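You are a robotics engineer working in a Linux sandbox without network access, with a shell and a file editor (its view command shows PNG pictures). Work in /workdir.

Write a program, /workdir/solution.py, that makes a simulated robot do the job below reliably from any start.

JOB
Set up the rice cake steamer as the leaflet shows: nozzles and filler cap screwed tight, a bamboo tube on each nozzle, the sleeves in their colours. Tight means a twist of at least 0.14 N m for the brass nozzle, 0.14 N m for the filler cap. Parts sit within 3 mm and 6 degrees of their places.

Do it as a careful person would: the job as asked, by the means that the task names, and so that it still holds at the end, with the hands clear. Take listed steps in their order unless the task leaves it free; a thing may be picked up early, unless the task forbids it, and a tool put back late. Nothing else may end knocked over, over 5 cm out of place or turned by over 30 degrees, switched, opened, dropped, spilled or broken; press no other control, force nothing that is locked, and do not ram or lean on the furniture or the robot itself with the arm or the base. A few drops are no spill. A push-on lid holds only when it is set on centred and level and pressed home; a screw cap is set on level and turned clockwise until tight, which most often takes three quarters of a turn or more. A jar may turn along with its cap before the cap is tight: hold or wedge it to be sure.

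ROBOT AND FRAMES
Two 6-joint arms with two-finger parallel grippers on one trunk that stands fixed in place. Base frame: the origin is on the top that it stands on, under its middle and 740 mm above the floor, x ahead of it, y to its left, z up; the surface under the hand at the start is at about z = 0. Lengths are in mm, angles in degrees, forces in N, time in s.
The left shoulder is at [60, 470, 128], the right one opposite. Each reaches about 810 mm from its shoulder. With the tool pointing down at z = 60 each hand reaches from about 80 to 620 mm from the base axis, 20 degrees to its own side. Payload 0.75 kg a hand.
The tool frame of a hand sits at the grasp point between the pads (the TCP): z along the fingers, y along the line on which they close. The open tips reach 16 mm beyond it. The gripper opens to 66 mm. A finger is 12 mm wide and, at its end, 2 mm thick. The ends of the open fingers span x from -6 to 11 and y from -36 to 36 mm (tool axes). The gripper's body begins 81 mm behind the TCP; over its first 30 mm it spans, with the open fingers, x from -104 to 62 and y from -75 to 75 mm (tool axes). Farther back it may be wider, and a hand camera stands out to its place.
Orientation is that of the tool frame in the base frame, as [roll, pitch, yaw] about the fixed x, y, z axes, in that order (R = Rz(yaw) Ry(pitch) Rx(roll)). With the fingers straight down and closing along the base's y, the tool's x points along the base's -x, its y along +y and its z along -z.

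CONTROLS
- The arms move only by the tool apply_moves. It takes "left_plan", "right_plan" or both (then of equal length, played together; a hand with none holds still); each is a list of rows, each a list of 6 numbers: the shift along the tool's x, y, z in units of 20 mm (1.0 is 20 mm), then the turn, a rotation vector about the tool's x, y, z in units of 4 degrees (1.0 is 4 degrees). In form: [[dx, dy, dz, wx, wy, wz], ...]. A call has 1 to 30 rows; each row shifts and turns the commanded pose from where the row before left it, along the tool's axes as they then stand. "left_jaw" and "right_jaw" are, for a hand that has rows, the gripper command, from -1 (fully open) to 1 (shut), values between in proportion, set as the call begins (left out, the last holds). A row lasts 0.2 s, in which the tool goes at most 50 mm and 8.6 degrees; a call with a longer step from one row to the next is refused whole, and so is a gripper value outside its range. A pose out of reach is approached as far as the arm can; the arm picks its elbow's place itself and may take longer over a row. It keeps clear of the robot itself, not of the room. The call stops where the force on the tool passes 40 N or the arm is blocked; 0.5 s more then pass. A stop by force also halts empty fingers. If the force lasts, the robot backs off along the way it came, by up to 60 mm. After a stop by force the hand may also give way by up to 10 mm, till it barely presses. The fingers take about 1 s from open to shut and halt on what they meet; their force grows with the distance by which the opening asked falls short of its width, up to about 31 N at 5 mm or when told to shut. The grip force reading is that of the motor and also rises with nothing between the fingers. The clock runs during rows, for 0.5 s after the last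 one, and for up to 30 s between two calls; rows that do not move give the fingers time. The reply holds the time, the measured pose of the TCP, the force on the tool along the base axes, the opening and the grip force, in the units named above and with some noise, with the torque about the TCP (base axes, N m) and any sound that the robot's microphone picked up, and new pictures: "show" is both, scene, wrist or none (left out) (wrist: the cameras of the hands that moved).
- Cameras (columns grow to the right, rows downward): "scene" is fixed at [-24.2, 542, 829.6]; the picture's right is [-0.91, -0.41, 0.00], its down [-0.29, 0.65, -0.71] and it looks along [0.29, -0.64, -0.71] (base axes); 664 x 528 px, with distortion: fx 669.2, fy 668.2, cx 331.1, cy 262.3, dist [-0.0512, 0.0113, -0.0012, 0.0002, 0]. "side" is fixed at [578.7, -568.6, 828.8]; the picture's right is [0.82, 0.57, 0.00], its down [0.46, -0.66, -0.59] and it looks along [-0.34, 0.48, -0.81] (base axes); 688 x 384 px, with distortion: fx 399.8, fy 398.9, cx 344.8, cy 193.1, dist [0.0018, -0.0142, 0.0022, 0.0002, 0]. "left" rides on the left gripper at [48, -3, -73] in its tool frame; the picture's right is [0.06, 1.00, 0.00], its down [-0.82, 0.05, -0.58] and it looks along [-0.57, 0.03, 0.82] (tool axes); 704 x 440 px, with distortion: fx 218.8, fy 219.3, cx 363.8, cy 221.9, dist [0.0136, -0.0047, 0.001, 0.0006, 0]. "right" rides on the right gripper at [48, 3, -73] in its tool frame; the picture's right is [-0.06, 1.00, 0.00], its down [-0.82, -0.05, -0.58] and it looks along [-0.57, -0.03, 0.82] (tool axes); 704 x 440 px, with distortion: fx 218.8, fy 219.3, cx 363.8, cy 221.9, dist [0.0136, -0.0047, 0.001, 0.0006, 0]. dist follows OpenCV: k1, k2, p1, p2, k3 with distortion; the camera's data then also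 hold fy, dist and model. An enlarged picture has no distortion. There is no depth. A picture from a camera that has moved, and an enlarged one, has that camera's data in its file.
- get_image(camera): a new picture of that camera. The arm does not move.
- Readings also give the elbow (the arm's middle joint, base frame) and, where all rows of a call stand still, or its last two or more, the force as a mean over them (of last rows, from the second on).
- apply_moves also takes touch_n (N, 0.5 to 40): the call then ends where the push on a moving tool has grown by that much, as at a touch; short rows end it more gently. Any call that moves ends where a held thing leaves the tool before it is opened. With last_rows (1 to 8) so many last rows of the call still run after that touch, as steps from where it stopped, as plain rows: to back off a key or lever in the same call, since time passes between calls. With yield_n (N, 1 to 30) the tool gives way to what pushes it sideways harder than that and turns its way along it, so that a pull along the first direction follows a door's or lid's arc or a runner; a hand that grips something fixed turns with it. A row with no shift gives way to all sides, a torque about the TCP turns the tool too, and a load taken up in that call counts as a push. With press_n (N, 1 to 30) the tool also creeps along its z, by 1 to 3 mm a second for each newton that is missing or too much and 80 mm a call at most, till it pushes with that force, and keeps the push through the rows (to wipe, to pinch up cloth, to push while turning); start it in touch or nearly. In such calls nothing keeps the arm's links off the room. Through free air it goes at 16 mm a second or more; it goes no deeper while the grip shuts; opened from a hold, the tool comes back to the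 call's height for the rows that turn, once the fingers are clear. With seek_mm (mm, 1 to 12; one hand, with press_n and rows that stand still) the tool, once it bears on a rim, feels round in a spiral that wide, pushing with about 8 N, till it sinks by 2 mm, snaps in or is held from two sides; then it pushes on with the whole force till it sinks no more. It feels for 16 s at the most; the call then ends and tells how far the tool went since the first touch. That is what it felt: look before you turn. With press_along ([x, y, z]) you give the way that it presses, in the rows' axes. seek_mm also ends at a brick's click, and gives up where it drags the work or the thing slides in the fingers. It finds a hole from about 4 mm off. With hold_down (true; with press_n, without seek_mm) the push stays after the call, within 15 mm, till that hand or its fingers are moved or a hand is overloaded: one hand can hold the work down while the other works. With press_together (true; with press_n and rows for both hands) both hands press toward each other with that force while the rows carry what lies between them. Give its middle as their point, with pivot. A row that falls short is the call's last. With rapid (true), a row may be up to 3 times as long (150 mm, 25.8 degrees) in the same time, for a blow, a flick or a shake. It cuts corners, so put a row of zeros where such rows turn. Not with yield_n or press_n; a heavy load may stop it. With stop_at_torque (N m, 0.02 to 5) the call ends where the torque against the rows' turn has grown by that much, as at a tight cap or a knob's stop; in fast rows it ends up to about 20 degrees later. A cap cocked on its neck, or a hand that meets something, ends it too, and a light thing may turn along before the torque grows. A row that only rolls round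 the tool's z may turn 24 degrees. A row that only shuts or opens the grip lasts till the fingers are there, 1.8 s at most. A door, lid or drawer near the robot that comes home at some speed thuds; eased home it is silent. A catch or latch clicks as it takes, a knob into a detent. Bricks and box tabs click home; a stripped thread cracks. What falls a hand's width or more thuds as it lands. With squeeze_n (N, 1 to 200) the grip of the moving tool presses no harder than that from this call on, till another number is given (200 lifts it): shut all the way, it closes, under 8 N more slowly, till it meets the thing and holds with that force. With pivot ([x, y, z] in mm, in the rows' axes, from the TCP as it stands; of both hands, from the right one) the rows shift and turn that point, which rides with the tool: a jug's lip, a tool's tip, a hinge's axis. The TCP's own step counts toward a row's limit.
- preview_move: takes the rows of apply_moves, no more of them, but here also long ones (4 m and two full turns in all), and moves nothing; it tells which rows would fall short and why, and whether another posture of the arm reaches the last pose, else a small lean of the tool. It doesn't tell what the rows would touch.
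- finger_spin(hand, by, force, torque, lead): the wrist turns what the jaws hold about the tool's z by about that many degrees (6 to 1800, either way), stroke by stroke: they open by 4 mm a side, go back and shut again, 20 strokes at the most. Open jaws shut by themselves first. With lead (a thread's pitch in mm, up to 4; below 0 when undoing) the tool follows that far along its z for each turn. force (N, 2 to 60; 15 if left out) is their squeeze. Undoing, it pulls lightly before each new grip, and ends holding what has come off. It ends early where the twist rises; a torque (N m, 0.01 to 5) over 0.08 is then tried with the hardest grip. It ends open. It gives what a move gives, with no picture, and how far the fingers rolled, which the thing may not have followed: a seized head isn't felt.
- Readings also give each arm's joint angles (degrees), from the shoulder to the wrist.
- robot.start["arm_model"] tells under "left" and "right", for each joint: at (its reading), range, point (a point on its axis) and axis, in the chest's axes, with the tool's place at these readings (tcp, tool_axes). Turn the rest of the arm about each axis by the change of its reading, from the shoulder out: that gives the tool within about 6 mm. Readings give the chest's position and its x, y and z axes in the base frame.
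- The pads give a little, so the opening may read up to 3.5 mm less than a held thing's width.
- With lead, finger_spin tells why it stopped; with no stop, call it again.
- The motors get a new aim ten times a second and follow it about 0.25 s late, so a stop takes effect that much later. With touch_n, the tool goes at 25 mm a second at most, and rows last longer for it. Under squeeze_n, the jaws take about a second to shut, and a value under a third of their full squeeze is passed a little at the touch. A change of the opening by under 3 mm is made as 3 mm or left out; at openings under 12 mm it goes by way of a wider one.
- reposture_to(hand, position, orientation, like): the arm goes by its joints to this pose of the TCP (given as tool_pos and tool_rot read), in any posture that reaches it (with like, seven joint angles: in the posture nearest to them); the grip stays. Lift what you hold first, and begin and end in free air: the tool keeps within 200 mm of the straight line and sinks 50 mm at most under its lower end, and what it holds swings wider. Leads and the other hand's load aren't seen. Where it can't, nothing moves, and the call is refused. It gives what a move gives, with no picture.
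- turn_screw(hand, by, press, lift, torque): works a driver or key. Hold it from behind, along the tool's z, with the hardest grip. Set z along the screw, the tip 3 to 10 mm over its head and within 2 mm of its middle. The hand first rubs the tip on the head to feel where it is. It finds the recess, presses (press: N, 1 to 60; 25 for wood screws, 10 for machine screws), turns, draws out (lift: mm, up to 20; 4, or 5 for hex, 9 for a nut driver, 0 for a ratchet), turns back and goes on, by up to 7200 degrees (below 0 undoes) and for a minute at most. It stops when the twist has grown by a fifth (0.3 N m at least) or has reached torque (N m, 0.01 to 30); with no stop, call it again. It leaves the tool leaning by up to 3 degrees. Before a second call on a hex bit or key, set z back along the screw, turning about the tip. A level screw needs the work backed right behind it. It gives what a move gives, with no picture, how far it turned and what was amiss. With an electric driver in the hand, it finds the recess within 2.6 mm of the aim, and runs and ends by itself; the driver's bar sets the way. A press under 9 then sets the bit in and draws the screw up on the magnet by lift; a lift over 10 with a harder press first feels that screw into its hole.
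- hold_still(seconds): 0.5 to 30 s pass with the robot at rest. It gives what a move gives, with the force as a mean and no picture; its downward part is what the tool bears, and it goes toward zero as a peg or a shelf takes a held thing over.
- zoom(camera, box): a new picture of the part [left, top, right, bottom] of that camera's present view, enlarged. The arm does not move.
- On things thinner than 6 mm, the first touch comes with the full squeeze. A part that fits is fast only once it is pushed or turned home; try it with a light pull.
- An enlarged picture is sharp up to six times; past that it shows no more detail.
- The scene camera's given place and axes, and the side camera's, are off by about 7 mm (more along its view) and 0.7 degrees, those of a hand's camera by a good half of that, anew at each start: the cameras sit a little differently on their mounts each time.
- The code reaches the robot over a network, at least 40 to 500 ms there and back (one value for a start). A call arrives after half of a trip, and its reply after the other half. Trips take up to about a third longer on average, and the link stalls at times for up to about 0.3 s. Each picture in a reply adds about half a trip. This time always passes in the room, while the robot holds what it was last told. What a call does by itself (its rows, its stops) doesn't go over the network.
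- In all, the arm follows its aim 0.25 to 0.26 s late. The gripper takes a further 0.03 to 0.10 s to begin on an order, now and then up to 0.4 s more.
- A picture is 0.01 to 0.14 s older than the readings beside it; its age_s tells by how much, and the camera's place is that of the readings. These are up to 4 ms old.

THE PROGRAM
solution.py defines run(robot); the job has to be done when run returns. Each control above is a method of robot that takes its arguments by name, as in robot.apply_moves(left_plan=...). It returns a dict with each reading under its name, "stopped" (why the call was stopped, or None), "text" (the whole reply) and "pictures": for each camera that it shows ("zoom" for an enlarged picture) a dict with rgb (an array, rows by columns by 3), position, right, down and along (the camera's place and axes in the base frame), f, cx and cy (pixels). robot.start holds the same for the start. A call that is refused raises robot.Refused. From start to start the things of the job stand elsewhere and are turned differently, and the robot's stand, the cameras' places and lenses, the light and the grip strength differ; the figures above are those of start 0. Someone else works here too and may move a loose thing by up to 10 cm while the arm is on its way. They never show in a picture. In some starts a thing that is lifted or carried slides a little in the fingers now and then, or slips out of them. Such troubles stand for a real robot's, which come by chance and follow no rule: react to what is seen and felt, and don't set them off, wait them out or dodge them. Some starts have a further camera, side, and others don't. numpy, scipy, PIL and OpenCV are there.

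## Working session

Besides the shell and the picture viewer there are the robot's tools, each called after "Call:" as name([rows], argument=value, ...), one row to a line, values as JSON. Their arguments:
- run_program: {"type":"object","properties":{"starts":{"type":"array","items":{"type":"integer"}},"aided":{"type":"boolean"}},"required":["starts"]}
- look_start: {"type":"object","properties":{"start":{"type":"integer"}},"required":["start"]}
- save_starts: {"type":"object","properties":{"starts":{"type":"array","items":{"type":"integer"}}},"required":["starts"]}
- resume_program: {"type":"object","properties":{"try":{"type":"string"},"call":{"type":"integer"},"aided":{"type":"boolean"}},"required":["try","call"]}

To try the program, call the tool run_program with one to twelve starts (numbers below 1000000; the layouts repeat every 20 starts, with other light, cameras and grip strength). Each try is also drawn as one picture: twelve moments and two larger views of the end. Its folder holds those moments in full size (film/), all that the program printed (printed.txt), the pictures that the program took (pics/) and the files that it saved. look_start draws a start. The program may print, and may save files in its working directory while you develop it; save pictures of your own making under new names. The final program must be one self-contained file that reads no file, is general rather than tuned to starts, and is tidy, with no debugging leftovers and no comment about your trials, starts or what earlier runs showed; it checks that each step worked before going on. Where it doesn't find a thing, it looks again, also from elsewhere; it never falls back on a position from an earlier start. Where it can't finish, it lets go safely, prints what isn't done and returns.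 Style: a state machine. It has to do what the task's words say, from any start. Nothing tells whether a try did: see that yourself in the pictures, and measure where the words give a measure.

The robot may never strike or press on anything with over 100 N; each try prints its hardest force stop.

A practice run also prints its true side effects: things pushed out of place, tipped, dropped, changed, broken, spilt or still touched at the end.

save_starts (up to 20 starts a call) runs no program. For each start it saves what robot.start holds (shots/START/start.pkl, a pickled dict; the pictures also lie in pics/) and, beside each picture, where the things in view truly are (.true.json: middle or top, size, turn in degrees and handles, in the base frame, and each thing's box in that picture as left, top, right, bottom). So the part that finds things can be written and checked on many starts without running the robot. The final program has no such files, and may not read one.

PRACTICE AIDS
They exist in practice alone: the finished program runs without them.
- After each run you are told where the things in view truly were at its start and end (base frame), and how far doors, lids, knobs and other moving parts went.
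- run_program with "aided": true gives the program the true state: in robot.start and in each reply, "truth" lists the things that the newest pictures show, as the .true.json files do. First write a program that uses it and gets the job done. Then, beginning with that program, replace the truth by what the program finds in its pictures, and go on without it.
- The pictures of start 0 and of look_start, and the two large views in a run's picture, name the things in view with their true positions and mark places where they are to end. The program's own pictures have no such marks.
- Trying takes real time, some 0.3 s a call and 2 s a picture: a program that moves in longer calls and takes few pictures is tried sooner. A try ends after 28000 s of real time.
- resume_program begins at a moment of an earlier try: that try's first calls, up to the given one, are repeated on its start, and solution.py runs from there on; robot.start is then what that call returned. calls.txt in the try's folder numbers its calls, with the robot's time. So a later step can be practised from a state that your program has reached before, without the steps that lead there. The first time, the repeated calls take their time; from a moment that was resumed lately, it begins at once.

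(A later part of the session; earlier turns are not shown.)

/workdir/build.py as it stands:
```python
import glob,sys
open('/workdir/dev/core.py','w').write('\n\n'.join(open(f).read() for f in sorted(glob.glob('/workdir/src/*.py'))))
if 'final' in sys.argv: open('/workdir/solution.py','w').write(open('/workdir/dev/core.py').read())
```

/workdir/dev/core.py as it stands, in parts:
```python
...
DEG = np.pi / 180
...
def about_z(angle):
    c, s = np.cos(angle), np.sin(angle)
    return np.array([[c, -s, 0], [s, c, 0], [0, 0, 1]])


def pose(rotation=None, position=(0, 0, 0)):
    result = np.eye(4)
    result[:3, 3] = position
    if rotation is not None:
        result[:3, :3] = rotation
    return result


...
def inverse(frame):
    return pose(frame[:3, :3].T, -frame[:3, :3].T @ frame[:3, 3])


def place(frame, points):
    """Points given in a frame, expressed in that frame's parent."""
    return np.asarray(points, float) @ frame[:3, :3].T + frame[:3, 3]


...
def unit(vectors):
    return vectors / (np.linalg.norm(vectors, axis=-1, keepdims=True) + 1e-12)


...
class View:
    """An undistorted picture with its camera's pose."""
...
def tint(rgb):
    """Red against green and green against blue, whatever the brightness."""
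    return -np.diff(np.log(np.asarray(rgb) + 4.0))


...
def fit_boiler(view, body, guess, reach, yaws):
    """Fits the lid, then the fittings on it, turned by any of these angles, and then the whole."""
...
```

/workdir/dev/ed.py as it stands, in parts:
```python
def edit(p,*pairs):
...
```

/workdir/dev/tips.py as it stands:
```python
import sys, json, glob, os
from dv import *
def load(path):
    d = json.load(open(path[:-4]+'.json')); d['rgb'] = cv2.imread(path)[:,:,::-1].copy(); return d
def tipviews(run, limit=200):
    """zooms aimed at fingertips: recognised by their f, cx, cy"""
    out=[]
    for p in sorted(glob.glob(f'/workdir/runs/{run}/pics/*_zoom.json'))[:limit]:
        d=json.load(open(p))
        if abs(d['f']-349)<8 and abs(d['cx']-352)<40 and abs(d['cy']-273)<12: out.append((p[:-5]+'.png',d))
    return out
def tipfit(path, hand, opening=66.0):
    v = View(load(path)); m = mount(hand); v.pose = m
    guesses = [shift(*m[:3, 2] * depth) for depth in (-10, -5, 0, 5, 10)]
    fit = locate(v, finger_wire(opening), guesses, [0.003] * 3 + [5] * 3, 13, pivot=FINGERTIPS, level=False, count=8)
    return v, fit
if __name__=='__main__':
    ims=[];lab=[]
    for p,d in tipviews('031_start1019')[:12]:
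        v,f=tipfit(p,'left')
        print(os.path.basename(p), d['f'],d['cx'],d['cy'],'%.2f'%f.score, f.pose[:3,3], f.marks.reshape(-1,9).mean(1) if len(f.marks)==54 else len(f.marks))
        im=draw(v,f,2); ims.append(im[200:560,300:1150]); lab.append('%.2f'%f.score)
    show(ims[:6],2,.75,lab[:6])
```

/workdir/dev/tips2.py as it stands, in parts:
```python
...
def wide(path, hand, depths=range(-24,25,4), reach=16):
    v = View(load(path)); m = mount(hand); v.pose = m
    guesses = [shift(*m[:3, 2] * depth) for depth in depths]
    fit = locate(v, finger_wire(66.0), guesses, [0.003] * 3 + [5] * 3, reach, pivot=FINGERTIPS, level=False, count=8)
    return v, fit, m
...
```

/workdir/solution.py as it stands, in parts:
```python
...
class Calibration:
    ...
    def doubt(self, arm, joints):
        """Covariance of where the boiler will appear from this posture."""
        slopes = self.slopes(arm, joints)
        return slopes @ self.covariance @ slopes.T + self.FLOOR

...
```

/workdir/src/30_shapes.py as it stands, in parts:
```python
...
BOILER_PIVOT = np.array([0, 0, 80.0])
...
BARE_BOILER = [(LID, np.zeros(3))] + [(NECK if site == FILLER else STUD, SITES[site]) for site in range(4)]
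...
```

Call:
save_starts(starts=[32000,32001,32002,32003,32004,32005,32006,32007,32008,32009,32010,32011,32012,32013,32014,32015,32016,32017,32018,32019])

```text
shots/32000: start.pkl, pics/000_scene.true.json, pics/000_right.true.json, pics/000_left.true.json, pics/000_side.true.json
shots/32001: start.pkl, pics/000_scene.true.json, pics/000_right.true.json, pics/000_left.true.json, pics/000_side.true.json
shots/32002: start.pkl, pics/000_scene.true.json, pics/000_right.true.json, pics/000_left.true.json, pics/000_side.true.json
shots/32003: start.pkl, pics/000_scene.true.json, pics/000_right.true.json, pics/000_left.true.json, pics/000_side.true.json
shots/32004: start.pkl, pics/000_scene.true.json, pics/000_right.true.json, pics/000_left.true.json, pics/000_side.true.json
shots/32005: start.pkl, pics/000_scene.true.json, pics/000_right.true.json, pics/000_left.true.json, pics/000_side.true.json
shots/32006: start.pkl, pics/000_scene.true.json, pics/000_right.true.json, pics/000_left.true.json, pics/000_side.true.json
shots/32007: start.pkl, pics/000_scene.true.json, pics/000_right.true.json, pics/000_left.true.json, pics/000_side.true.json
shots/32008: start.pkl, pics/000_scene.true.json, pics/000_right.true.json, pics/000_left.true.json, pics/000_side.true.json
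shots/32009: start.pkl, pics/000_scene.true.json, pics/000_right.true.json, pics/000_left.true.json, pics/000_side.true.json
shots/32010: start.pkl, pics/000_scene.true.json, pics/000_right.true.json, pics/000_left.true.json, pics/000_side.true.json
shots/32011: start.pkl, pics/000_scene.true.json, pics/000_right.true.json, pics/000_left.true.json, pics/000_side.true.json
shots/32012: start.pkl, pics/000_scene.true.json, pics/000_right.true.json, pics/000_left.true.json, pics/000_side.true.json
shots/32013: start.pkl, pics/000_scene.true.json, pics/000_right.true.json, pics/000_left.true.json, pics/000_side.true.json
shots/32014: start.pkl, pics/000_scene.true.json, pics/000_right.true.json, pics/000_left.true.json, pics/000_side.true.json
shots/32015: start.pkl, pics/000_scene.true.json, pics/000_right.true.json, pics/000_left.true.json, pics/000_side.true.json
shots/32016: start.pkl, pics/000_scene.true.json, pics/000_right.true.json, pics/000_left.true.json, pics/000_side.true.json
shots/32017: start.pkl, pics/000_scene.true.json, pics/000_right.true.json, pics/000_left.true.json, pics/000_side.true.json
shots/32018: start.pkl, pics/000_scene.true.json, pics/000_right.true.json, pics/000_left.true.json, pics/000_side.true.json
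shots/32019: start.pkl, pics/000_scene.true.json, pics/000_right.true.json, pics/000_left.true.json, pics/000_side.true.json
```

Call:
save_starts(starts=[543000,543001,543002,543003,543004,543005,543006,543007,543008,543009,543010,543011,543012,543013,543014,543015,543016,543017,543018,543019])

```text
shots/543000: start.pkl, pics/000_scene.true.json, pics/000_right.true.json, pics/000_left.true.json, pics/000_side.true.json
shots/543001: start.pkl, pics/000_scene.true.json, pics/000_right.true.json, pics/000_left.true.json, pics/000_side.true.json
shots/543002: start.pkl, pics/000_scene.true.json, pics/000_right.true.json, pics/000_left.true.json, pics/000_side.true.json
shots/543003: start.pkl, pics/000_scene.true.json, pics/000_right.true.json, pics/000_left.true.json, pics/000_side.true.json
shots/543004: start.pkl, pics/000_scene.true.json, pics/000_right.true.json, pics/000_left.true.json, pics/000_side.true.json
shots/543005: start.pkl, pics/000_scene.true.json, pics/000_right.true.json, pics/000_left.true.json, pics/000_side.true.json
shots/543006: start.pkl, pics/000_scene.true.json, pics/000_right.true.json, pics/000_left.true.json, pics/000_side.true.json
shots/543007: start.pkl, pics/000_scene.true.json, pics/000_right.true.json, pics/000_left.true.json, pics/000_side.true.json
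shots/543008: start.pkl, pics/000_scene.true.json, pics/000_right.true.json, pics/000_left.true.json, pics/000_side.true.json
shots/543009: start.pkl, pics/000_scene.true.json, pics/000_right.true.json, pics/000_left.true.json, pics/000_side.true.json
shots/543010: start.pkl, pics/000_scene.true.json, pics/000_right.true.json, pics/000_left.true.json, pics/000_side.true.json
shots/543011: start.pkl, pics/000_scene.true.json, pics/000_right.true.json, pics/000_left.true.json, pics/000_side.true.json
shots/543012: start.pkl, pics/000_scene.true.json, pics/000_right.true.json, pics/000_left.true.json, pics/000_side.true.json
shots/543013: start.pkl, pics/000_scene.true.json, pics/000_right.true.json, pics/000_left.true.json, pics/000_side.true.json
shots/543014: start.pkl, pics/000_scene.true.json, pics/000_right.true.json, pics/000_left.true.json, pics/000_side.true.json
shots/543015: start.pkl, pics/000_scene.true.json, pics/000_right.true.json, pics/000_left.true.json, pics/000_side.true.json
shots/543016: start.pkl, pics/000_scene.true.json, pics/000_right.true.json, pics/000_left.true.json, pics/000_side.true.json
shots/543017: start.pkl, pics/000_scene.true.json, pics/000_right.true.json, pics/000_left.true.json, pics/000_side.true.json
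shots/543018: start.pkl, pics/000_scene.true.json, pics/000_right.true.json, pics/000_left.true.json, pics/000_side.true.json
shots/543019: start.pkl, pics/000_scene.true.json, pics/000_right.true.json, pics/000_left.true.json, pics/000_side.true.json
```

```bash
cd /workdir; cd dev; cat > tails.py <<'EOF'
from tips2 import *
R={}
for p in sorted(glob.glob('/workdir/shots/*/pics/000_[lr]*t.png')+glob.glob('/workdir/runs/03[01]*/pics/000_[lr]*t.png')):
    hand='left' if 'left' in p else 'right'; start=int(p.split('/')[3].split('start')[-1])
    v,f,m=wide(p,hand,range(-28,29,4)); off=m[:3,:3].T@f.pose[:3,3]
    v=View(load(p)); err=[]
    if os.path.exists(p[:-4]+'.true.json'):
        for t in json.load(open(p[:-4]+'.true.json'))['things']:
            if 'box' in t and max(t['size'])<60:
                c=(np.array(t['box'][:2])+t['box'][2:])/2; ray=unit(np.r_[(c-v.middle)/v.f,1]); pred=unit(place(inverse(v.pose),np.array(t['centre'])))
                err.append(np.degrees(np.arccos(ray@pred)))
    g=v.image.mean(2); noise=np.median(abs(g-cv2.medianBlur(g,3)))
    sharp=np.percentile(abs(cv2.Laplacian(cv2.GaussianBlur(g,(0,0),.6),-1)),99)/g.mean()
    R[start,hand]=dict(off=off,score=f.score,tint=tint(v.image[:200].mean((0,1))),bright=g.mean(),err=np.median(err) if err else 0,noise=noise,sharp=sharp)
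for k,r in R.items():
    same=[q for kk,q in R.items() if kk[0]%20==k[0]%20 and kk[1]==k[1]]
    r['cast']=r['tint']-np.median([q['tint'] for q in same],0); r['rb']=r['bright']/np.median([q['bright'] for q in same]); r['rs']=r['sharp']/np.median([q['sharp'] for q in same])
def top(name,fn,n=5): print(name,[(k[0],k[1][0],round(float(fn(R[k])),2)) for k in sorted(R,key=lambda k:-fn(R[k]))[:n]])
print(len(R)); top('low tip score',lambda r:-r['score']); top('near',lambda r:-r['off'][2]); top('far',lambda r:r['off'][2]); top('side',lambda r:np.hypot(*r['off'][:2]))
top('red',lambda r:r['cast'][0]); top('cyan',lambda r:-r['cast'][0]); top('yellow',lambda r:r['cast'][1]); top('blue',lambda r:-r['cast'][1])
top('bright',lambda r:r['rb']); top('dark',lambda r:-r['rb']); top('arm err',lambda r:r['err']); top('noise',lambda r:r['noise']); top('blur',lambda r:-r['rs'])
EOF
time python3 tails.py
```

```text
248
low tip score [(21007, 'l', -0.74), (21018, 'l', -0.77), (0, 'l', -0.78), (543008, 'l', -0.79), (1019, 'r', -0.81)]
near [(1019, 'l', 18.94), (21014, 'l', 11.75), (9, 'l', 11.22), (21004, 'r', 10.79), (1017, 'r', 10.76)]
far [(21001, 'r', 10.01), (21011, 'r', 9.64), (20016, 'l', 9.4), (21002, 'r', 9.22), (1014, 'l', 8.8)]
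side [(32013, 'r', 7.78), (903, 'l', 7.2), (10, 'r', 7.14), (32008, 'l', 7.12), (543019, 'l', 7.01)]
red [(913, 'r', 0.08), (543007, 'l', 0.08), (32019, 'r', 0.08), (32001, 'r', 0.07), (20017, 'r', 0.07)]
cyan [(21016, 'r', 0.13), (16, 'r', 0.11), (2327, 'l', 0.09), (543000, 'r', 0.08), (20015, 'l', 0.06)]
yellow [(543014, 'l', 0.09), (20018, 'r', 0.08), (2, 'l', 0.08), (20005, 'r', 0.08), (32019, 'r', 0.07)]
blue [(1015, 'r', 0.21), (20007, 'l', 0.13), (8, 'r', 0.1), (21016, 'r', 0.1), (21000, 'l', 0.1)]
bright [(2327, 'r', 1.48), (17, 'r', 1.44), (20011, 'r', 1.33), (3, 'l', 1.31), (20000, 'r', 1.3)]
dark [(2, 'l', -0.71), (910, 'r', -0.73), (20012, 'r', -0.74), (543004, 'l', -0.77), (543009, 'l', -0.77)]
arm err [(9, 'l', 5.9), (32009, 'l', 5.5), (543009, 'l', 5.3), (10, 'r', 5.0), (20018, 'r', 4.93)]
noise [(20001, 'l', 0.67), (902, 'r', 0.67), (1012, 'r', 0.67), (4453, 'r', 0.67), (10, 'r', 0.67)]
blur [(2327, 'r', -0.56), (20007, 'l', -0.62), (1018, 'r', -0.63), (3, 'r', -0.7), (21018, 'l', -0.7)]
real	1m19.183s
user	1m11.085s
sys	0m8.905s
```

```bash
cd /workdir; python3 build.py final; awk 'length>120' solution.py | wc -l; python3 -c "import solution; print('ok')"; cp solution.py solution032.py; rm -rf src032; cp -r src src032; diff solution030.py solution.py | wc -l
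```

```text
0
ok
64
```

Call:
run_program(starts=[1019,1015,21016,20007,32009,543009,32013,20012,21014,21007,20011,20018])

```text
start 1019: the program ran to its end; ended at 1214 s after 610 calls; force stops 0; side effects: none; picture: runs/036_start1019/film.png
truly, at the start (base frame, mm): steamer boiler middle [288.0, -3.0, 45.0], turned -164.0 degrees; bamboo tube middle [78.0, -193.0, 55.0], turned -53.0 degrees; red rattan sleeve middle [321.0, -215.0, 24.0], turned -93.0 degrees; bamboo tube middle [318.0, -295.0, 59.0], turned -93.0 degrees; yellow rattan sleeve middle [411.0, -219.0, 24.0], turned -93.0 degrees; bamboo tube middle [407.0, -299.0, 59.0], turned -93.0 degrees; green rattan sleeve middle [52.0, -263.0, 20.0], turned -78.0 degrees; brass nozzle middle [223.0, 208.0, 22.0], turned -96.0 degrees; brass nozzle middle [280.0, 278.0, 22.0], turned -96.0 degrees; brass nozzle middle [332.0, 198.0, 22.0], turned -96.0 degrees; filler cap middle [384.0, 268.0, 14.0], turned -96.0 degrees; bamboo tray middle [319.0, -255.0, 9.0], turned -93.0 degrees; nozzle tray middle [296.0, 241.0, 7.0], turned -96.0 degrees; rice cake steamer leaflet middle [582.0, -11.0, 133.0], turned -88.0 degrees
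truly, at the end (base frame, mm): steamer boiler middle [288.0, -3.0, 45.0], turned -168.0 degrees; bamboo tube middle [299.0, -53.0, 148.0], turned -68.0 degrees; red rattan sleeve middle [341.0, -5.0, 150.0], turned -80.0 degrees; bamboo tube middle [340.0, -5.0, 148.0], turned -65.0 degrees; yellow rattan sleeve middle [300.0, -53.0, 150.0], turned -20.0 degrees; bamboo tube middle [242.0, -27.0, 148.0], turned -20.0 degrees; green rattan sleeve middle [242.0, -27.0, 150.0], turned -125.0 degrees; brass nozzle middle [299.0, -54.0, 96.0], turned 24.0 degrees; brass nozzle middle [340.0, -5.0, 96.0], turned 42.0 degrees; brass nozzle middle [242.0, -27.0, 96.0], turned 35.0 degrees; filler cap middle [278.0, 44.0, 88.0], turned 14.0 degrees; bamboo tray middle [320.0, -255.0, 9.0], turned -93.0 degrees; nozzle tray middle [296.0, 241.0, 7.0], turned -96.0 degrees; soy sauce cruet middle [350.0, 780.0, 171.0], turned -90.0 degrees
The steamer is set up: least twist read 0.28 N m, worst misfit 32% of what is allowed.

start 1015: the program ran to its end; ended at 1323 s after 770 calls; force stops 0; side effects: none; picture: runs/036_start1015/film.png
truly, at the start (base frame, mm): steamer boiler middle [300.0, -66.0, 45.0], turned -90.0 degrees; bamboo tube middle [63.0, -253.0, 55.0], turned 129.0 degrees; red rattan sleeve middle [305.0, -250.0, 24.0], turned -90.0 degrees; bamboo tube middle [305.0, -330.0, 59.0], turned -90.0 degrees; yellow rattan sleeve middle [395.0, -250.0, 24.0], turned -90.0 degrees; bamboo tube middle [395.0, -330.0, 59.0], turned -90.0 degrees; green rattan sleeve middle [223.0, -272.0, 24.0], turned 165.0 degrees; brass nozzle middle [221.0, 154.0, 22.0], turned -95.0 degrees; brass nozzle middle [278.0, 224.0, 22.0], turned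 -95.0 degrees; brass nozzle middle [330.0, 143.0, 22.0], turned -95.0 degrees; filler cap middle [382.0, 213.0, 14.0], turned -95.0 degrees; nozzle tray middle [295.0, 187.0, 7.0], turned -95.0 degrees; bamboo tray middle [305.0, -290.0, 9.0], turned -90.0 degrees; rice cake steamer leaflet middle [588.0, -75.0, 133.0], turned -88.0 degrees
truly, at the end (base frame, mm): steamer boiler middle [300.0, -74.0, 45.0], turned -94.0 degrees; bamboo tube middle [309.0, -125.0, 148.0], turned 93.0 degrees; red rattan sleeve middle [317.0, -24.0, 150.0], turned -34.0 degrees; bamboo tube middle [317.0, -25.0, 148.0], turned -68.0 degrees; yellow rattan sleeve middle [352.0, -77.0, 150.0], turned -49.0 degrees; bamboo tube middle [352.0, -77.0, 148.0], turned -55.0 degrees; green rattan sleeve middle [310.0, -125.0, 150.0], turned 176.0 degrees; brass nozzle middle [351.0, -78.0, 96.0], turned 45.0 degrees; brass nozzle middle [317.0, -25.0, 96.0], turned 57.0 degrees; brass nozzle middle [309.0, -125.0, 96.0], turned 72.0 degrees; filler cap middle [252.0, -70.0, 88.0], turned 22.0 degrees; bamboo tray middle [305.0, -290.0, 9.0], turned -90.0 degrees; soy sauce cruet middle [350.0, 730.0, 171.0], turned -90.0 degrees; nozzle tray middle [290.0, 191.0, 7.0], turned -96.0 degrees; polvoron press leaflet middle [363.0, 830.0, 443.0], turned -90.0 degrees
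Setback: the right arm stopped in row 6 (right hand): the held thing left the tool
Setback: the left arm stopped in row 6 (left hand): the held thing left the tool
Setback: the nozzle slid in the fingers
The steamer is set up: least twist read 0.28 N m, worst misfit 21% of what is allowed.

start 21016: the program ran to its end; ended at 1353 s after 676 calls; force stops 0; side effects: none; picture: runs/036_start21016/film.png
truly, at the start (base frame, mm): steamer boiler middle [258.0, -13.0, 45.0], turned -174.0 degrees; bamboo tube middle [-57.0, -195.0, 55.0], turned -155.0 degrees; red rattan sleeve middle [253.0, -208.0, 24.0], turned -88.0 degrees; bamboo tube middle [256.0, -288.0, 59.0], turned -88.0 degrees; yellow rattan sleeve middle [343.0, -205.0, 24.0], turned -88.0 degrees; bamboo tube middle [346.0, -285.0, 59.0], turned -88.0 degrees; green rattan sleeve middle [170.0, -286.0, 24.0], turned 0.0 degrees; brass nozzle middle [163.0, 200.0, 22.0], turned -103.0 degrees; brass nozzle middle [228.0, 262.0, 22.0], turned -103.0 degrees; brass nozzle middle [270.0, 175.0, 22.0], turned -103.0 degrees; filler cap middle [331.0, 238.0, 14.0], turned -103.0 degrees; bamboo tray middle [255.0, -248.0, 9.0], turned -88.0 degrees; rice cake steamer leaflet middle [539.0, -48.0, 133.0], turned -92.0 degrees; nozzle tray middle [240.0, 223.0, 7.0], turned -103.0 degrees
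truly, at the end (base frame, mm): steamer boiler middle [258.0, -7.0, 45.0], turned -173.0 degrees; bamboo tube middle [310.0, -14.0, 148.0], turned 153.0 degrees; red rattan sleeve middle [309.0, -15.0, 150.0], turned -81.0 degrees; bamboo tube middle [210.0, -26.0, 148.0], turned -53.0 degrees; yellow rattan sleeve middle [265.0, -58.0, 150.0], turned -38.0 degrees; bamboo tube middle [265.0, -58.0, 148.0], turned -35.0 degrees; green rattan sleeve middle [210.0, -25.0, 150.0], turned 82.0 degrees; brass nozzle middle [210.0, -26.0, 96.0], turned 11.0 degrees; brass nozzle middle [264.0, -58.0, 96.0], turned 2.0 degrees; brass nozzle middle [310.0, -14.0, 96.0], turned -17.0 degrees; filler cap middle [252.0, 41.0, 88.0], turned 31.0 degrees; bamboo tray middle [255.0, -248.0, 9.0], turned -88.0 degrees; nozzle tray middle [241.0, 224.0, 7.0], turned -103.0 degrees; soy sauce cruet middle [300.0, 780.0, 171.0], turned -90.0 degrees; vinegar cruet middle [390.0, 780.0, 171.0], turned -90.0 degrees
Setback: the left arm stopped in row 5 (left hand): the held thing left the tool
Setback: the left arm stopped in row 11 (left hand): the held thing left the tool
The steamer is set up: least twist read 0.27 N m, worst misfit 44% of what is allowed.

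start 20007: the program ran to its end; ended at 1235 s after 696 calls; force stops 0; side effects: none; picture: runs/036_start20007/film.png
truly, at the start (base frame, mm): steamer boiler middle [382.0, -54.0, 45.0], turned -87.0 degrees; bamboo tube middle [296.0, -293.0, 59.0], turned 175.0 degrees; red rattan sleeve middle [358.0, -257.0, 24.0], turned -89.0 degrees; bamboo tube middle [359.0, -337.0, 59.0], turned -89.0 degrees; yellow rattan sleeve middle [448.0, -256.0, 24.0], turned -89.0 degrees; bamboo tube middle [449.0, -336.0, 59.0], turned -89.0 degrees; green rattan sleeve middle [182.0, -331.0, 20.0], turned -130.0 degrees; brass nozzle middle [263.0, 171.0, 22.0], turned -98.0 degrees; brass nozzle middle [322.0, 239.0, 22.0], turned -98.0 degrees; brass nozzle middle [372.0, 156.0, 22.0], turned -98.0 degrees; filler cap middle [427.0, 224.0, 14.0], turned -98.0 degrees; nozzle tray middle [338.0, 201.0, 7.0], turned -98.0 degrees; bamboo tray middle [358.0, -297.0, 9.0], turned -89.0 degrees; rice cake steamer leaflet middle [630.0, -6.0, 133.0], turned -87.0 degrees
truly, at the end (base frame, mm): steamer boiler middle [366.0, -70.0, 45.0], turned -76.0 degrees; bamboo tube middle [368.0, -17.0, 148.0], turned -128.0 degrees; red rattan sleeve middle [368.0, -17.0, 150.0], turned -151.0 degrees; bamboo tube middle [417.0, -56.0, 148.0], turned -44.0 degrees; yellow rattan sleeve middle [418.0, -56.0, 150.0], turned -61.0 degrees; bamboo tube middle [392.0, -115.0, 148.0], turned -73.0 degrees; green rattan sleeve middle [392.0, -115.0, 150.0], turned -162.0 degrees; brass nozzle middle [392.0, -115.0, 96.0], turned 0.0 degrees; brass nozzle middle [367.0, -18.0, 96.0], turned 14.0 degrees; brass nozzle middle [417.0, -57.0, 96.0], turned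 105.0 degrees; filler cap middle [320.0, -82.0, 88.0], turned 49.0 degrees; bamboo tray middle [358.0, -297.0, 9.0], turned -89.0 degrees; nozzle tray middle [338.0, 201.0, 7.0], turned -98.0 degrees
Setback: the right arm stopped in row 11 (right hand): the held thing left the tool
The steamer is set up: least twist read 0.29 N m, worst misfit 31% of what is allowed.

start 32009: the program ran to its end; ended at 1029 s after 577 calls; force stops 0; side effects: none; picture: runs/036_start32009/film.png
truly, at the start (base frame, mm): steamer boiler middle [203.0, -16.0, 45.0], turned -171.0 degrees; bamboo tube middle [82.0, -310.0, 55.0], turned -107.0 degrees; red rattan sleeve middle [255.0, -200.0, 24.0], turned -90.0 degrees; bamboo tube middle [255.0, -280.0, 59.0], turned -90.0 degrees; yellow rattan sleeve middle [345.0, -200.0, 24.0], turned -90.0 degrees; bamboo tube middle [345.0, -280.0, 59.0], turned -90.0 degrees; green rattan sleeve middle [90.0, -231.0, 20.0], turned -3.0 degrees; brass nozzle middle [185.0, 185.0, 22.0], turned -94.0 degrees; brass nozzle middle [240.0, 257.0, 22.0], turned -94.0 degrees; brass nozzle middle [294.0, 178.0, 22.0], turned -94.0 degrees; filler cap middle [344.0, 249.0, 14.0], turned -94.0 degrees; bamboo tray middle [255.0, -240.0, 9.0], turned -90.0 degrees; rice cake steamer leaflet middle [520.0, -77.0, 133.0], turned -91.0 degrees; nozzle tray middle [257.0, 220.0, 7.0], turned -94.0 degrees
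truly, at the end (base frame, mm): steamer boiler middle [201.0, -12.0, 45.0], turned -172.0 degrees; bamboo tube middle [209.0, -63.0, 148.0], turned 155.0 degrees; red rattan sleeve middle [253.0, -17.0, 150.0], turned -98.0 degrees; bamboo tube middle [253.0, -18.0, 148.0], turned -54.0 degrees; yellow rattan sleeve middle [209.0, -62.0, 150.0], turned -37.0 degrees; bamboo tube middle [154.0, -32.0, 148.0], turned -68.0 degrees; green rattan sleeve middle [153.0, -32.0, 150.0], turned 48.0 degrees; brass nozzle middle [209.0, -63.0, 96.0], turned 47.0 degrees; brass nozzle middle [253.0, -18.0, 96.0], turned 40.0 degrees; brass nozzle middle [154.0, -32.0, 96.0], turned 25.0 degrees; filler cap middle [194.0, 36.0, 88.0], turned 16.0 degrees; bamboo tray middle [254.0, -240.0, 9.0], turned -90.0 degrees; nozzle tray middle [257.0, 220.0, 7.0], turned -94.0 degrees
The steamer is set up: least twist read 0.27 N m, worst misfit 28% of what is allowed.

start 543009: the program ran to its end; ended at 990 s after 584 calls; force stops 0; side effects: none; picture: runs/036_start543009/film.png
truly, at the start (base frame, mm): steamer boiler middle [203.0, -16.0, 45.0], turned -171.0 degrees; bamboo tube middle [82.0, -310.0, 55.0], turned -107.0 degrees; red rattan sleeve middle [255.0, -200.0, 24.0], turned -90.0 degrees; bamboo tube middle [255.0, -280.0, 59.0], turned -90.0 degrees; yellow rattan sleeve middle [345.0, -200.0, 24.0], turned -90.0 degrees; bamboo tube middle [345.0, -280.0, 59.0], turned -90.0 degrees; green rattan sleeve middle [91.0, -231.0, 20.0], turned -3.0 degrees; brass nozzle middle [185.0, 185.0, 22.0], turned -94.0 degrees; brass nozzle middle [240.0, 257.0, 22.0], turned -94.0 degrees; brass nozzle middle [294.0, 178.0, 22.0], turned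 -94.0 degrees; filler cap middle [344.0, 249.0, 14.0], turned -94.0 degrees; nozzle tray middle [257.0, 220.0, 7.0], turned -94.0 degrees; bamboo tray middle [255.0, -240.0, 9.0], turned -90.0 degrees; rice cake steamer leaflet middle [520.0, -76.0, 133.0], turned -91.0 degrees
truly, at the end (base frame, mm): steamer boiler middle [205.0, -9.0, 45.0], turned -169.0 degrees; bamboo tube middle [214.0, -60.0, 148.0], turned 157.0 degrees; red rattan sleeve middle [256.0, -13.0, 150.0], turned -95.0 degrees; bamboo tube middle [256.0, -13.0, 148.0], turned -52.0 degrees; yellow rattan sleeve middle [214.0, -60.0, 150.0], turned -36.0 degrees; bamboo tube middle [157.0, -31.0, 148.0], turned -65.0 degrees; green rattan sleeve middle [157.0, -31.0, 150.0], turned 51.0 degrees; brass nozzle middle [214.0, -60.0, 96.0], turned 46.0 degrees; brass nozzle middle [256.0, -13.0, 96.0], turned 42.0 degrees; brass nozzle middle [158.0, -31.0, 96.0], turned 29.0 degrees; filler cap middle [196.0, 38.0, 88.0], turned 32.0 degrees; bamboo tray middle [255.0, -240.0, 9.0], turned -90.0 degrees; nozzle tray middle [257.0, 220.0, 7.0], turned -94.0 degrees
The steamer is set up: least twist read 0.27 N m, worst misfit 29% of what is allowed.

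start 32013: the program ran to its end; ended at 1167 s after 586 calls; force stops 0; side effects: none; picture: runs/036_start32013/film.png
truly, at the start (base frame, mm): steamer boiler middle [334.0, 40.0, 45.0], turned -176.0 degrees; bamboo tube middle [181.0, -251.0, 55.0], turned 72.0 degrees; red rattan sleeve middle [363.0, -161.0, 24.0], turned -90.0 degrees; bamboo tube middle [363.0, -241.0, 59.0], turned -90.0 degrees; yellow rattan sleeve middle [453.0, -161.0, 24.0], turned -90.0 degrees; bamboo tube middle [453.0, -241.0, 59.0], turned -90.0 degrees; green rattan sleeve middle [256.0, -174.0, 24.0], turned 21.0 degrees; brass nozzle middle [271.0, 267.0, 22.0], turned -95.0 degrees; brass nozzle middle [327.0, 337.0, 22.0], turned -95.0 degrees; brass nozzle middle [381.0, 258.0, 22.0], turned -95.0 degrees; filler cap middle [432.0, 329.0, 14.0], turned -95.0 degrees; bamboo tray middle [363.0, -201.0, 9.0], turned -90.0 degrees; nozzle tray middle [344.0, 301.0, 7.0], turned -95.0 degrees; rice cake steamer leaflet middle [640.0, 19.0, 133.0], turned -90.0 degrees
truly, at the end (base frame, mm): steamer boiler middle [331.0, 41.0, 45.0], turned -179.0 degrees; bamboo tube middle [333.0, -10.0, 148.0], turned 57.0 degrees; red rattan sleeve middle [383.0, 29.0, 150.0], turned -149.0 degrees; bamboo tube middle [383.0, 29.0, 148.0], turned -75.0 degrees; yellow rattan sleeve middle [333.0, -10.0, 150.0], turned -44.0 degrees; bamboo tube middle [282.0, 27.0, 148.0], turned -74.0 degrees; green rattan sleeve middle [282.0, 28.0, 150.0], turned 22.0 degrees; brass nozzle middle [332.0, -11.0, 96.0], turned 43.0 degrees; brass nozzle middle [382.0, 29.0, 96.0], turned 14.0 degrees; brass nozzle middle [281.0, 27.0, 96.0], turned 19.0 degrees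; filler cap middle [331.0, 89.0, 88.0], turned 18.0 degrees; nozzle tray middle [345.0, 301.0, 7.0], turned -95.0 degrees; bamboo tray middle [363.0, -201.0, 9.0], turned -90.0 degrees
The steamer is set up: least twist read 0.27 N m, worst misfit 23% of what is allowed.

start 20012: the program ran to its end; ended at 960 s after 596 calls; force stops 0; side effects: none; picture: runs/036_start20012/film.png
truly, at the start (base frame, mm): steamer boiler middle [323.0, 69.0, 45.0], turned 179.0 degrees; bamboo tube middle [196.0, -280.0, 55.0], turned -176.0 degrees; red rattan sleeve middle [349.0, -140.0, 24.0], turned -88.0 degrees; bamboo tube middle [352.0, -220.0, 59.0], turned -88.0 degrees; yellow rattan sleeve middle [439.0, -137.0, 24.0], turned -88.0 degrees; bamboo tube middle [442.0, -217.0, 59.0], turned -88.0 degrees; green rattan sleeve middle [274.0, -144.0, 24.0], turned 48.0 degrees; brass nozzle middle [278.0, 271.0, 22.0], turned -99.0 degrees; brass nozzle middle [339.0, 337.0, 22.0], turned -99.0 degrees; brass nozzle middle [386.0, 254.0, 22.0], turned -99.0 degrees; filler cap middle [443.0, 321.0, 14.0], turned -99.0 degrees; bamboo tray middle [351.0, -180.0, 9.0], turned -88.0 degrees; nozzle tray middle [353.0, 300.0, 7.0], turned -99.0 degrees; rice cake steamer leaflet middle [630.0, 57.0, 133.0], turned -92.0 degrees
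truly, at the end (base frame, mm): steamer boiler middle [317.0, 73.0, 45.0], turned 174.0 degrees; bamboo tube middle [311.0, 22.0, 148.0], turned 163.0 degrees; red rattan sleeve middle [366.0, 54.0, 150.0], turned -125.0 degrees; bamboo tube middle [365.0, 54.0, 148.0], turned -77.0 degrees; yellow rattan sleeve middle [311.0, 22.0, 150.0], turned -51.0 degrees; bamboo tube middle [265.0, 65.0, 148.0], turned -62.0 degrees; green rattan sleeve middle [266.0, 65.0, 150.0], turned 57.0 degrees; brass nozzle middle [365.0, 54.0, 96.0], turned 44.0 degrees; brass nozzle middle [265.0, 65.0, 96.0], turned 2.0 degrees; brass nozzle middle [311.0, 21.0, 96.0], turned 17.0 degrees; filler cap middle [322.0, 121.0, 88.0], turned 21.0 degrees; nozzle tray middle [353.0, 300.0, 7.0], turned -99.0 degrees; bamboo tray middle [351.0, -180.0, 9.0], turned -88.0 degrees
Setback: the red sleeve is not where it was
Setback: the yellow sleeve is not home
The steamer is set up: least twist read 0.28 N m, worst misfit 35% of what is allowed.

start 21014: the program did not end by itself; ended at 17 s after 11 calls; force stops 0; side effects: none; picture: runs/036_start21014/film.png
truly, at the start (base frame, mm): steamer boiler middle [285.0, -1.0, 45.0], turned 174.0 degrees; bamboo tube middle [247.0, -200.0, 59.0], turned 151.0 degrees; red rattan sleeve middle [305.0, -200.0, 24.0], turned -90.0 degrees; bamboo tube middle [305.0, -280.0, 59.0], turned -90.0 degrees; yellow rattan sleeve middle [395.0, -200.0, 24.0], turned -90.0 degrees; bamboo tube middle [395.0, -280.0, 59.0], turned -90.0 degrees; green rattan sleeve middle [132.0, -265.0, 20.0], turned 156.0 degrees; brass nozzle middle [229.0, 207.0, 22.0], turned -90.0 degrees; brass nozzle middle [279.0, 282.0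, 22.0], turned -90.0 degrees; brass nozzle middle [339.0, 206.0, 22.0], turned -90.0 degrees; filler cap middle [384.0, 281.0, 14.0], turned -90.0 degrees; bamboo tray middle [305.0, -240.0, 9.0], turned -90.0 degrees; nozzle tray middle [299.0, 247.0, 7.0], turned -90.0 degrees; rice cake steamer leaflet middle [584.0, 34.0, 133.0], turned -87.0 degrees
truly, at the end (base frame, mm): steamer boiler middle [285.0, -1.0, 45.0], turned 174.0 degrees; bamboo tube middle [247.0, -200.0, 59.0], turned 151.0 degrees; red rattan sleeve middle [305.0, -200.0, 24.0], turned -90.0 degrees; bamboo tube middle [305.0, -280.0, 59.0], turned -90.0 degrees; yellow rattan sleeve middle [395.0, -200.0, 24.0], turned -90.0 degrees; bamboo tube middle [395.0, -280.0, 59.0], turned -90.0 degrees; green rattan sleeve middle [132.0, -265.0, 20.0], turned 156.0 degrees; brass nozzle middle [229.0, 207.0, 22.0], turned -90.0 degrees; brass nozzle middle [279.0, 282.0, 22.0], turned -90.0 degrees; brass nozzle middle [339.0, 206.0, 22.0], turned -90.0 degrees; filler cap middle [384.0, 281.0, 14.0], turned -90.0 degrees; nozzle tray middle [299.0, 247.0, 7.0], turned -90.0 degrees; rice cake steamer leaflet middle [584.0, 34.0, 133.0], turned -87.0 degrees; bamboo tray middle [305.0, -240.0, 9.0], turned -90.0 degrees

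start 21007: the program ran to its end; ended at 1197 s after 713 calls; force stops 0; side effects: none; picture: runs/036_start21007/film.png
truly, at the start (base frame, mm): steamer boiler middle [382.0, -54.0, 45.0], turned -87.0 degrees; bamboo tube middle [296.0, -293.0, 59.0], turned 175.0 degrees; red rattan sleeve middle [358.0, -257.0, 24.0], turned -89.0 degrees; bamboo tube middle [359.0, -337.0, 59.0], turned -89.0 degrees; yellow rattan sleeve middle [448.0, -256.0, 24.0], turned -89.0 degrees; bamboo tube middle [449.0, -336.0, 59.0], turned -89.0 degrees; green rattan sleeve middle [182.0, -331.0, 20.0], turned -130.0 degrees; brass nozzle middle [263.0, 171.0, 22.0], turned -98.0 degrees; brass nozzle middle [322.0, 239.0, 22.0], turned -98.0 degrees; brass nozzle middle [372.0, 156.0, 22.0], turned -98.0 degrees; filler cap middle [427.0, 224.0, 14.0], turned -98.0 degrees; bamboo tray middle [358.0, -297.0, 9.0], turned -89.0 degrees; nozzle tray middle [338.0, 201.0, 7.0], turned -98.0 degrees; rice cake steamer leaflet middle [630.0, -6.0, 133.0], turned -87.0 degrees
truly, at the end (base frame, mm): steamer boiler middle [360.0, -78.0, 45.0], turned -78.0 degrees; bamboo tube middle [363.0, -26.0, 148.0], turned -133.0 degrees; red rattan sleeve middle [362.0, -26.0, 150.0], turned -138.0 degrees; bamboo tube middle [411.0, -67.0, 148.0], turned -35.0 degrees; yellow rattan sleeve middle [411.0, -67.0, 150.0], turned -63.0 degrees; bamboo tube middle [383.0, -125.0, 148.0], turned -77.0 degrees; green rattan sleeve middle [383.0, -125.0, 150.0], turned -166.0 degrees; brass nozzle middle [383.0, -125.0, 96.0], turned -16.0 degrees; brass nozzle middle [363.0, -26.0, 96.0], turned -72.0 degrees; brass nozzle middle [411.0, -68.0, 96.0], turned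 85.0 degrees; filler cap middle [313.0, -88.0, 88.0], turned 61.0 degrees; bamboo tray middle [358.0, -297.0, 9.0], turned -89.0 degrees; nozzle tray middle [338.0, 202.0, 7.0], turned -98.0 degrees; soy sauce cruet middle [400.0, 730.0, 171.0], turned -90.0 degrees; vinegar cruet middle [490.0, 730.0, 171.0], turned -90.0 degrees
The steamer is set up: least twist read 0.27 N m, worst misfit 28% of what is allowed.

start 20011: the program ran to its end; ended at 1151 s after 634 calls; force stops 0; side effects: none; picture: runs/036_start20011/film.png
truly, at the start (base frame, mm): steamer boiler middle [331.0, -6.0, 45.0], turned 167.0 degrees; bamboo tube middle [263.0, -268.0, 59.0], turned -90.0 degrees; red rattan sleeve middle [353.0, -188.0, 24.0], turned -90.0 degrees; bamboo tube middle [353.0, -268.0, 59.0], turned -90.0 degrees; yellow rattan sleeve middle [443.0, -188.0, 24.0], turned -90.0 degrees; bamboo tube middle [443.0, -268.0, 59.0], turned -90.0 degrees; green rattan sleeve middle [125.0, -274.0, 20.0], turned 0.0 degrees; brass nozzle middle [262.0, 189.0, 22.0], turned -90.0 degrees; brass nozzle middle [312.0, 264.0, 22.0], turned -90.0 degrees; brass nozzle middle [372.0, 189.0, 22.0], turned -90.0 degrees; filler cap middle [417.0, 264.0, 14.0], turned -90.0 degrees; nozzle tray middle [332.0, 229.0, 7.0], turned -90.0 degrees; bamboo tray middle [353.0, -228.0, 9.0], turned -90.0 degrees; rice cake steamer leaflet middle [620.0, -3.0, 133.0], turned -87.0 degrees
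truly, at the end (base frame, mm): steamer boiler middle [331.0, -12.0, 45.0], turned 161.0 degrees; bamboo tube middle [374.0, -41.0, 148.0], turned -67.0 degrees; red rattan sleeve middle [374.0, -42.0, 150.0], turned -109.0 degrees; bamboo tube middle [279.0, -9.0, 148.0], turned -66.0 degrees; yellow rattan sleeve middle [315.0, -61.0, 150.0], turned -49.0 degrees; bamboo tube middle [315.0, -61.0, 148.0], turned -50.0 degrees; green rattan sleeve middle [280.0, -9.0, 150.0], turned -4.0 degrees; brass nozzle middle [374.0, -41.0, 96.0], turned 42.0 degrees; brass nozzle middle [314.0, -61.0, 96.0], turned -38.0 degrees; brass nozzle middle [279.0, -9.0, 96.0], turned 26.0 degrees; filler cap middle [347.0, 33.0, 88.0], turned 17.0 degrees; nozzle tray middle [332.0, 229.0, 7.0], turned -90.0 degrees; bamboo tray middle [354.0, -228.0, 9.0], turned -90.0 degrees; soy sauce cruet middle [400.0, 780.0, 171.0], turned -90.0 degrees
Setback: the cap is not where it was
The steamer is set up: least twist read 0.28 N m, worst misfit 28% of what is allowed.

start 20018: the program ran to its end; ended at 1100 s after 656 calls; force stops 0; side effects: none; picture: runs/036_start20018/film.png
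truly, at the start (base frame, mm): steamer boiler middle [315.0, -58.0, 45.0], turned -94.0 degrees; bamboo tube middle [184.0, -266.0, 55.0], turned -114.0 degrees; red rattan sleeve middle [368.0, -264.0, 24.0], turned -90.0 degrees; bamboo tube middle [367.0, -344.0, 59.0], turned -90.0 degrees; yellow rattan sleeve middle [458.0, -265.0, 24.0], turned -90.0 degrees; bamboo tube middle [457.0, -345.0, 59.0], turned -90.0 degrees; green rattan sleeve middle [278.0, -264.0, 24.0], turned -90.0 degrees; brass nozzle middle [262.0, 163.0, 22.0], turned -91.0 degrees; brass nozzle middle [314.0, 237.0, 22.0], turned -91.0 degrees; brass nozzle middle [372.0, 160.0, 22.0], turned -91.0 degrees; filler cap middle [419.0, 234.0, 14.0], turned -91.0 degrees; nozzle tray middle [333.0, 201.0, 7.0], turned -91.0 degrees; bamboo tray middle [367.0, -304.0, 9.0], turned -90.0 degrees; rice cake steamer leaflet middle [622.0, -34.0, 133.0], turned -89.0 degrees
truly, at the end (base frame, mm): steamer boiler middle [314.0, -67.0, 45.0], turned -105.0 degrees; bamboo tube middle [313.0, -120.0, 148.0], turned -115.0 degrees; red rattan sleeve middle [339.0, -21.0, 150.0], turned -15.0 degrees; bamboo tube middle [340.0, -22.0, 148.0], turned -63.0 degrees; yellow rattan sleeve middle [364.0, -80.0, 150.0], turned -61.0 degrees; bamboo tube middle [364.0, -81.0, 148.0], turned -47.0 degrees; green rattan sleeve middle [313.0, -120.0, 150.0], turned -90.0 degrees; brass nozzle middle [313.0, -119.0, 96.0], turned -48.0 degrees; brass nozzle middle [340.0, -22.0, 96.0], turned 32.0 degrees; brass nozzle middle [364.0, -81.0, 96.0], turned 30.0 degrees; filler cap middle [267.0, -55.0, 88.0], turned -18.0 degrees; bamboo tray middle [368.0, -304.0, 9.0], turned -90.0 degrees; nozzle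 tray middle [333.0, 201.0, 7.0], turned -91.0 degrees
The steamer is set up: least twist read 0.28 N m, worst misfit 37% of what is allowed.
```

```bash
cd /workdir; R=runs/036_start21014; ls -la $R $R/pics; cat $R/printed.txt; cat $R/calls.txt; free -m; cat /sys/fs/cgroup/memory.max /sys/fs/cgroup/memory.peak /sys/fs/cgroup/memory.events 2>/dev/null; dmesg 2>/dev/null | tail -5; df -h /workdir /tmp | cat
```

```text
runs/036_start21014:
total 1140
drwxr-xr-x   4 agent agent    4096 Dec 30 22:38 .
drwxr-xr-x 139 agent agent    4096 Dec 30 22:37 ..
-rw-r--r--   1 agent agent     194 Jan  1  1970 calls.txt
drwxr-xr-x   2 agent agent    4096 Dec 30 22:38 film
-rw-r--r--   1 agent agent 1043675 Jan  1  1970 film.png
drwxr-xr-x   2 agent agent    4096 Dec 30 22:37 pics
-rw-r--r--   1 agent agent       0 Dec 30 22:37 printed.txt
-rw-r--r--   1 agent agent   99161 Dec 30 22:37 solution.py

runs/036_start21014/pics:
total 4104
drwxr-xr-x 2 agent agent   4096 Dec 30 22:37 .
drwxr-xr-x 4 agent agent   4096 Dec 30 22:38 ..
-rw-r--r-- 1 agent agent    270 Jan  1  1970 000_left.json
-rw-r--r-- 1 agent agent 376886 Jan  1  1970 000_left.png
-rw-r--r-- 1 agent agent    271 Jan  1  1970 000_right.json
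-rw-r--r-- 1 agent agent 429971 Jan  1  1970 000_right.png
-rw-r--r-- 1 agent agent    273 Jan  1  1970 000_scene.json
-rw-r--r-- 1 agent agent 451856 Jan  1  1970 000_scene.png
-rw-r--r-- 1 agent agent    274 Jan  1  1970 000_side.json
-rw-r--r-- 1 agent agent 346514 Jan  1  1970 000_side.png
-rw-r--r-- 1 agent agent    273 Jan  1  1970 003_right.json
-rw-r--r-- 1 agent agent 432989 Jan  1  1970 003_right.png
-rw-r--r-- 1 agent agent    197 Jan  1  1970 004_zoom.json
-rw-r--r-- 1 agent agent 442885 Jan  1  1970 004_zoom.png
-rw-r--r-- 1 agent agent    271 Jan  1  1970 007_right.json
-rw-r--r-- 1 agent agent 444510 Jan  1  1970 007_right.png
-rw-r--r-- 1 agent agent    194 Jan  1  1970 008_zoom.json
-rw-r--r-- 1 agent agent 435999 Jan  1  1970 008_zoom.png
-rw-r--r-- 1 agent agent    193 Jan  1  1970 012_zoom.json
-rw-r--r-- 1 agent agent 388439 Jan  1  1970 012_zoom.png
-rw-r--r-- 1 agent agent    195 Jan  1  1970 013_zoom.json
-rw-r--r-- 1 agent agent 382109 Jan  1  1970 013_zoom.png
1 2.9 s apply_moves
2 4.7 s apply_moves
3 4.8 s get_image
4 5.8 s zoom
5 8.5 s apply_moves
6 8.6 s get_image
7 9.1 s zoom
8 12.9 s apply_moves
9 15.8 s apply_moves
10 15.9 s zoom
11 16.4 s zoom
               total        used        free      shared  buff/cache   available
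Mem:            3984         362        3460          13         408        3622
Swap:              0           0           0
Filesystem      Size  Used Avail Use% Mounted on
/dev/vda        252G   15G   67G  18% /
/dev/vda        252G   15G   67G  18% /
```

```bash
cd /workdir/dev; cat > mem.py <<'EOF'
from tips import *
import tracemalloc, resource
rss=lambda: resource.getrusage(resource.RUSAGE_SELF).ru_maxrss//1024
print('base rss',rss())
def probe(name,fn):
    tracemalloc.start(); t=time.time(); r=fn(); dt=time.time()-t; peak=tracemalloc.get_traced_memory()[1]/2**20; tracemalloc.stop()
    print('%-28s %.2fs peak %4d MB rss %d'%(name,dt,peak,rss()), 'score %.2f'%r.score if hasattr(r,'score') else ''); return r
R='/workdir/runs/036_start21014/pics/'
B=pose(about_z((174+90)*DEG),(285,-1,0))
v=View(load(R+'013_zoom.png')); print('f',v.f,'dist',np.linalg.norm(v.pose[:3,3]-place(B,BOILER_PIVOT)))
for reach in (20,60,113):
    v=View(load(R+'013_zoom.png')); f=probe('fit_boiler reach %d'%reach,lambda: fit_boiler(v,BARE_BOILER,B,reach,range(-15,16,3)))
from tips2 import wide
probe('fingertips',lambda: wide(R+'012_zoom.png','left',range(-28,29,4))[1])
EOF
python3 mem.py; nproc; python3 -c "import cv2; print(cv2.getNumThreads())"
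```

```text
base rss 47
f 214.8 dist 273.4382928559934
fit_boiler reach 20          1.49s peak   25 MB rss 80 score 0.95
fit_boiler reach 60          1.71s peak   25 MB rss 83 score 0.95
fit_boiler reach 113         1.54s peak   26 MB rss 84 score 0.95
fingertips                   0.49s peak   29 MB rss 98 score 0.95
2
2
```

```bash
cd /workdir/dev; python3 - <<'EOF'
from ed import edit
edit('60',('''            doubt = np.sqrt(np.diag(calibration.doubt(arm, arm.joints))[3:].max())
''','''            doubt = min(30, np.sqrt(np.diag(calibration.doubt(arm, arm.joints))[3:].max()))
'''))
EOF
cd /workdir; python3 build.py final; cd dev; python3 replay.py 036_start21014 | tail -4; cd ..; grep -n "locate(\|matches(\|fit_boiler(" src/60_eyes.py | cut -c1-170; awk 'length>120' solution.py | wc -l; python3 -c "import solution; print('ok')"; cp solution.py solution037.py; rm -rf src037; cp -r src src037
```

```text
left 013_zoom.png radius 175
  play left
  peak since last picture 32 MB, rss 113
replayed; boiler [292.08   4.26   0.  ] rss 113
32:def fit_boiler(view, body, guess, reach, yaws):
35:    lid = locate(view, body[:1], [guess], give, reach, pivot=BOILER_PIVOT, level=False)
37:    fits = matches(view, body[1:], spun, give, 10, pivot=BOILER_PIVOT, count=5)
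85:            for rough in matches(view, DRAWING, guesses, give, SQUARE / 2)[:2]:
87:                fit = locate(near, DRAWING, [rough.pose], give, 12, level=False)
105:            for rough in matches(view, body[:1], guesses, give, SQUARE / 2, pivot=BOILER_PIVOT)[:2]:
107:                fit = fit_boiler(near, body, rough.pose, 20, range(0, 360, 5))
130:            fit = fit_boiler(view, BARE_BOILER, self.scene.boiler, 8 + 3.5 * doubt, range(-15, 16, 3))
142:        fit = locate(view, finger_wire(arm.opening), guesses, [0.003] * 3 + [5] * 3, 16,
204:                for fit in matches(view, part.body, resting(kind, where, slope), leeway(slope > 0, 10, 2), reach,
225:        fit = locate(view, part.body, [part.pose], leeway(part.fallen, 20, 0.7), reach, self.screens([part]),
245:                fit = best_of([fit, locate(*arguments, spun, give, 20, screens, BOILER_PIVOT, count=5)])
262:                fit = best_of([fit, locate(view, part.body, slid, give, 9, pivot=pivot, level=False, count=8)])
281:        fit = locate(view, part.body, [part.pose], [0.003, 0.003, 0.001, 4, 4, 0.5], 6, self.screens([part]))
325:            fit = best_of([fit, locate(view, part.body, guesses, give, 0.5, screens, pivot, count=6)])
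0
ok
```

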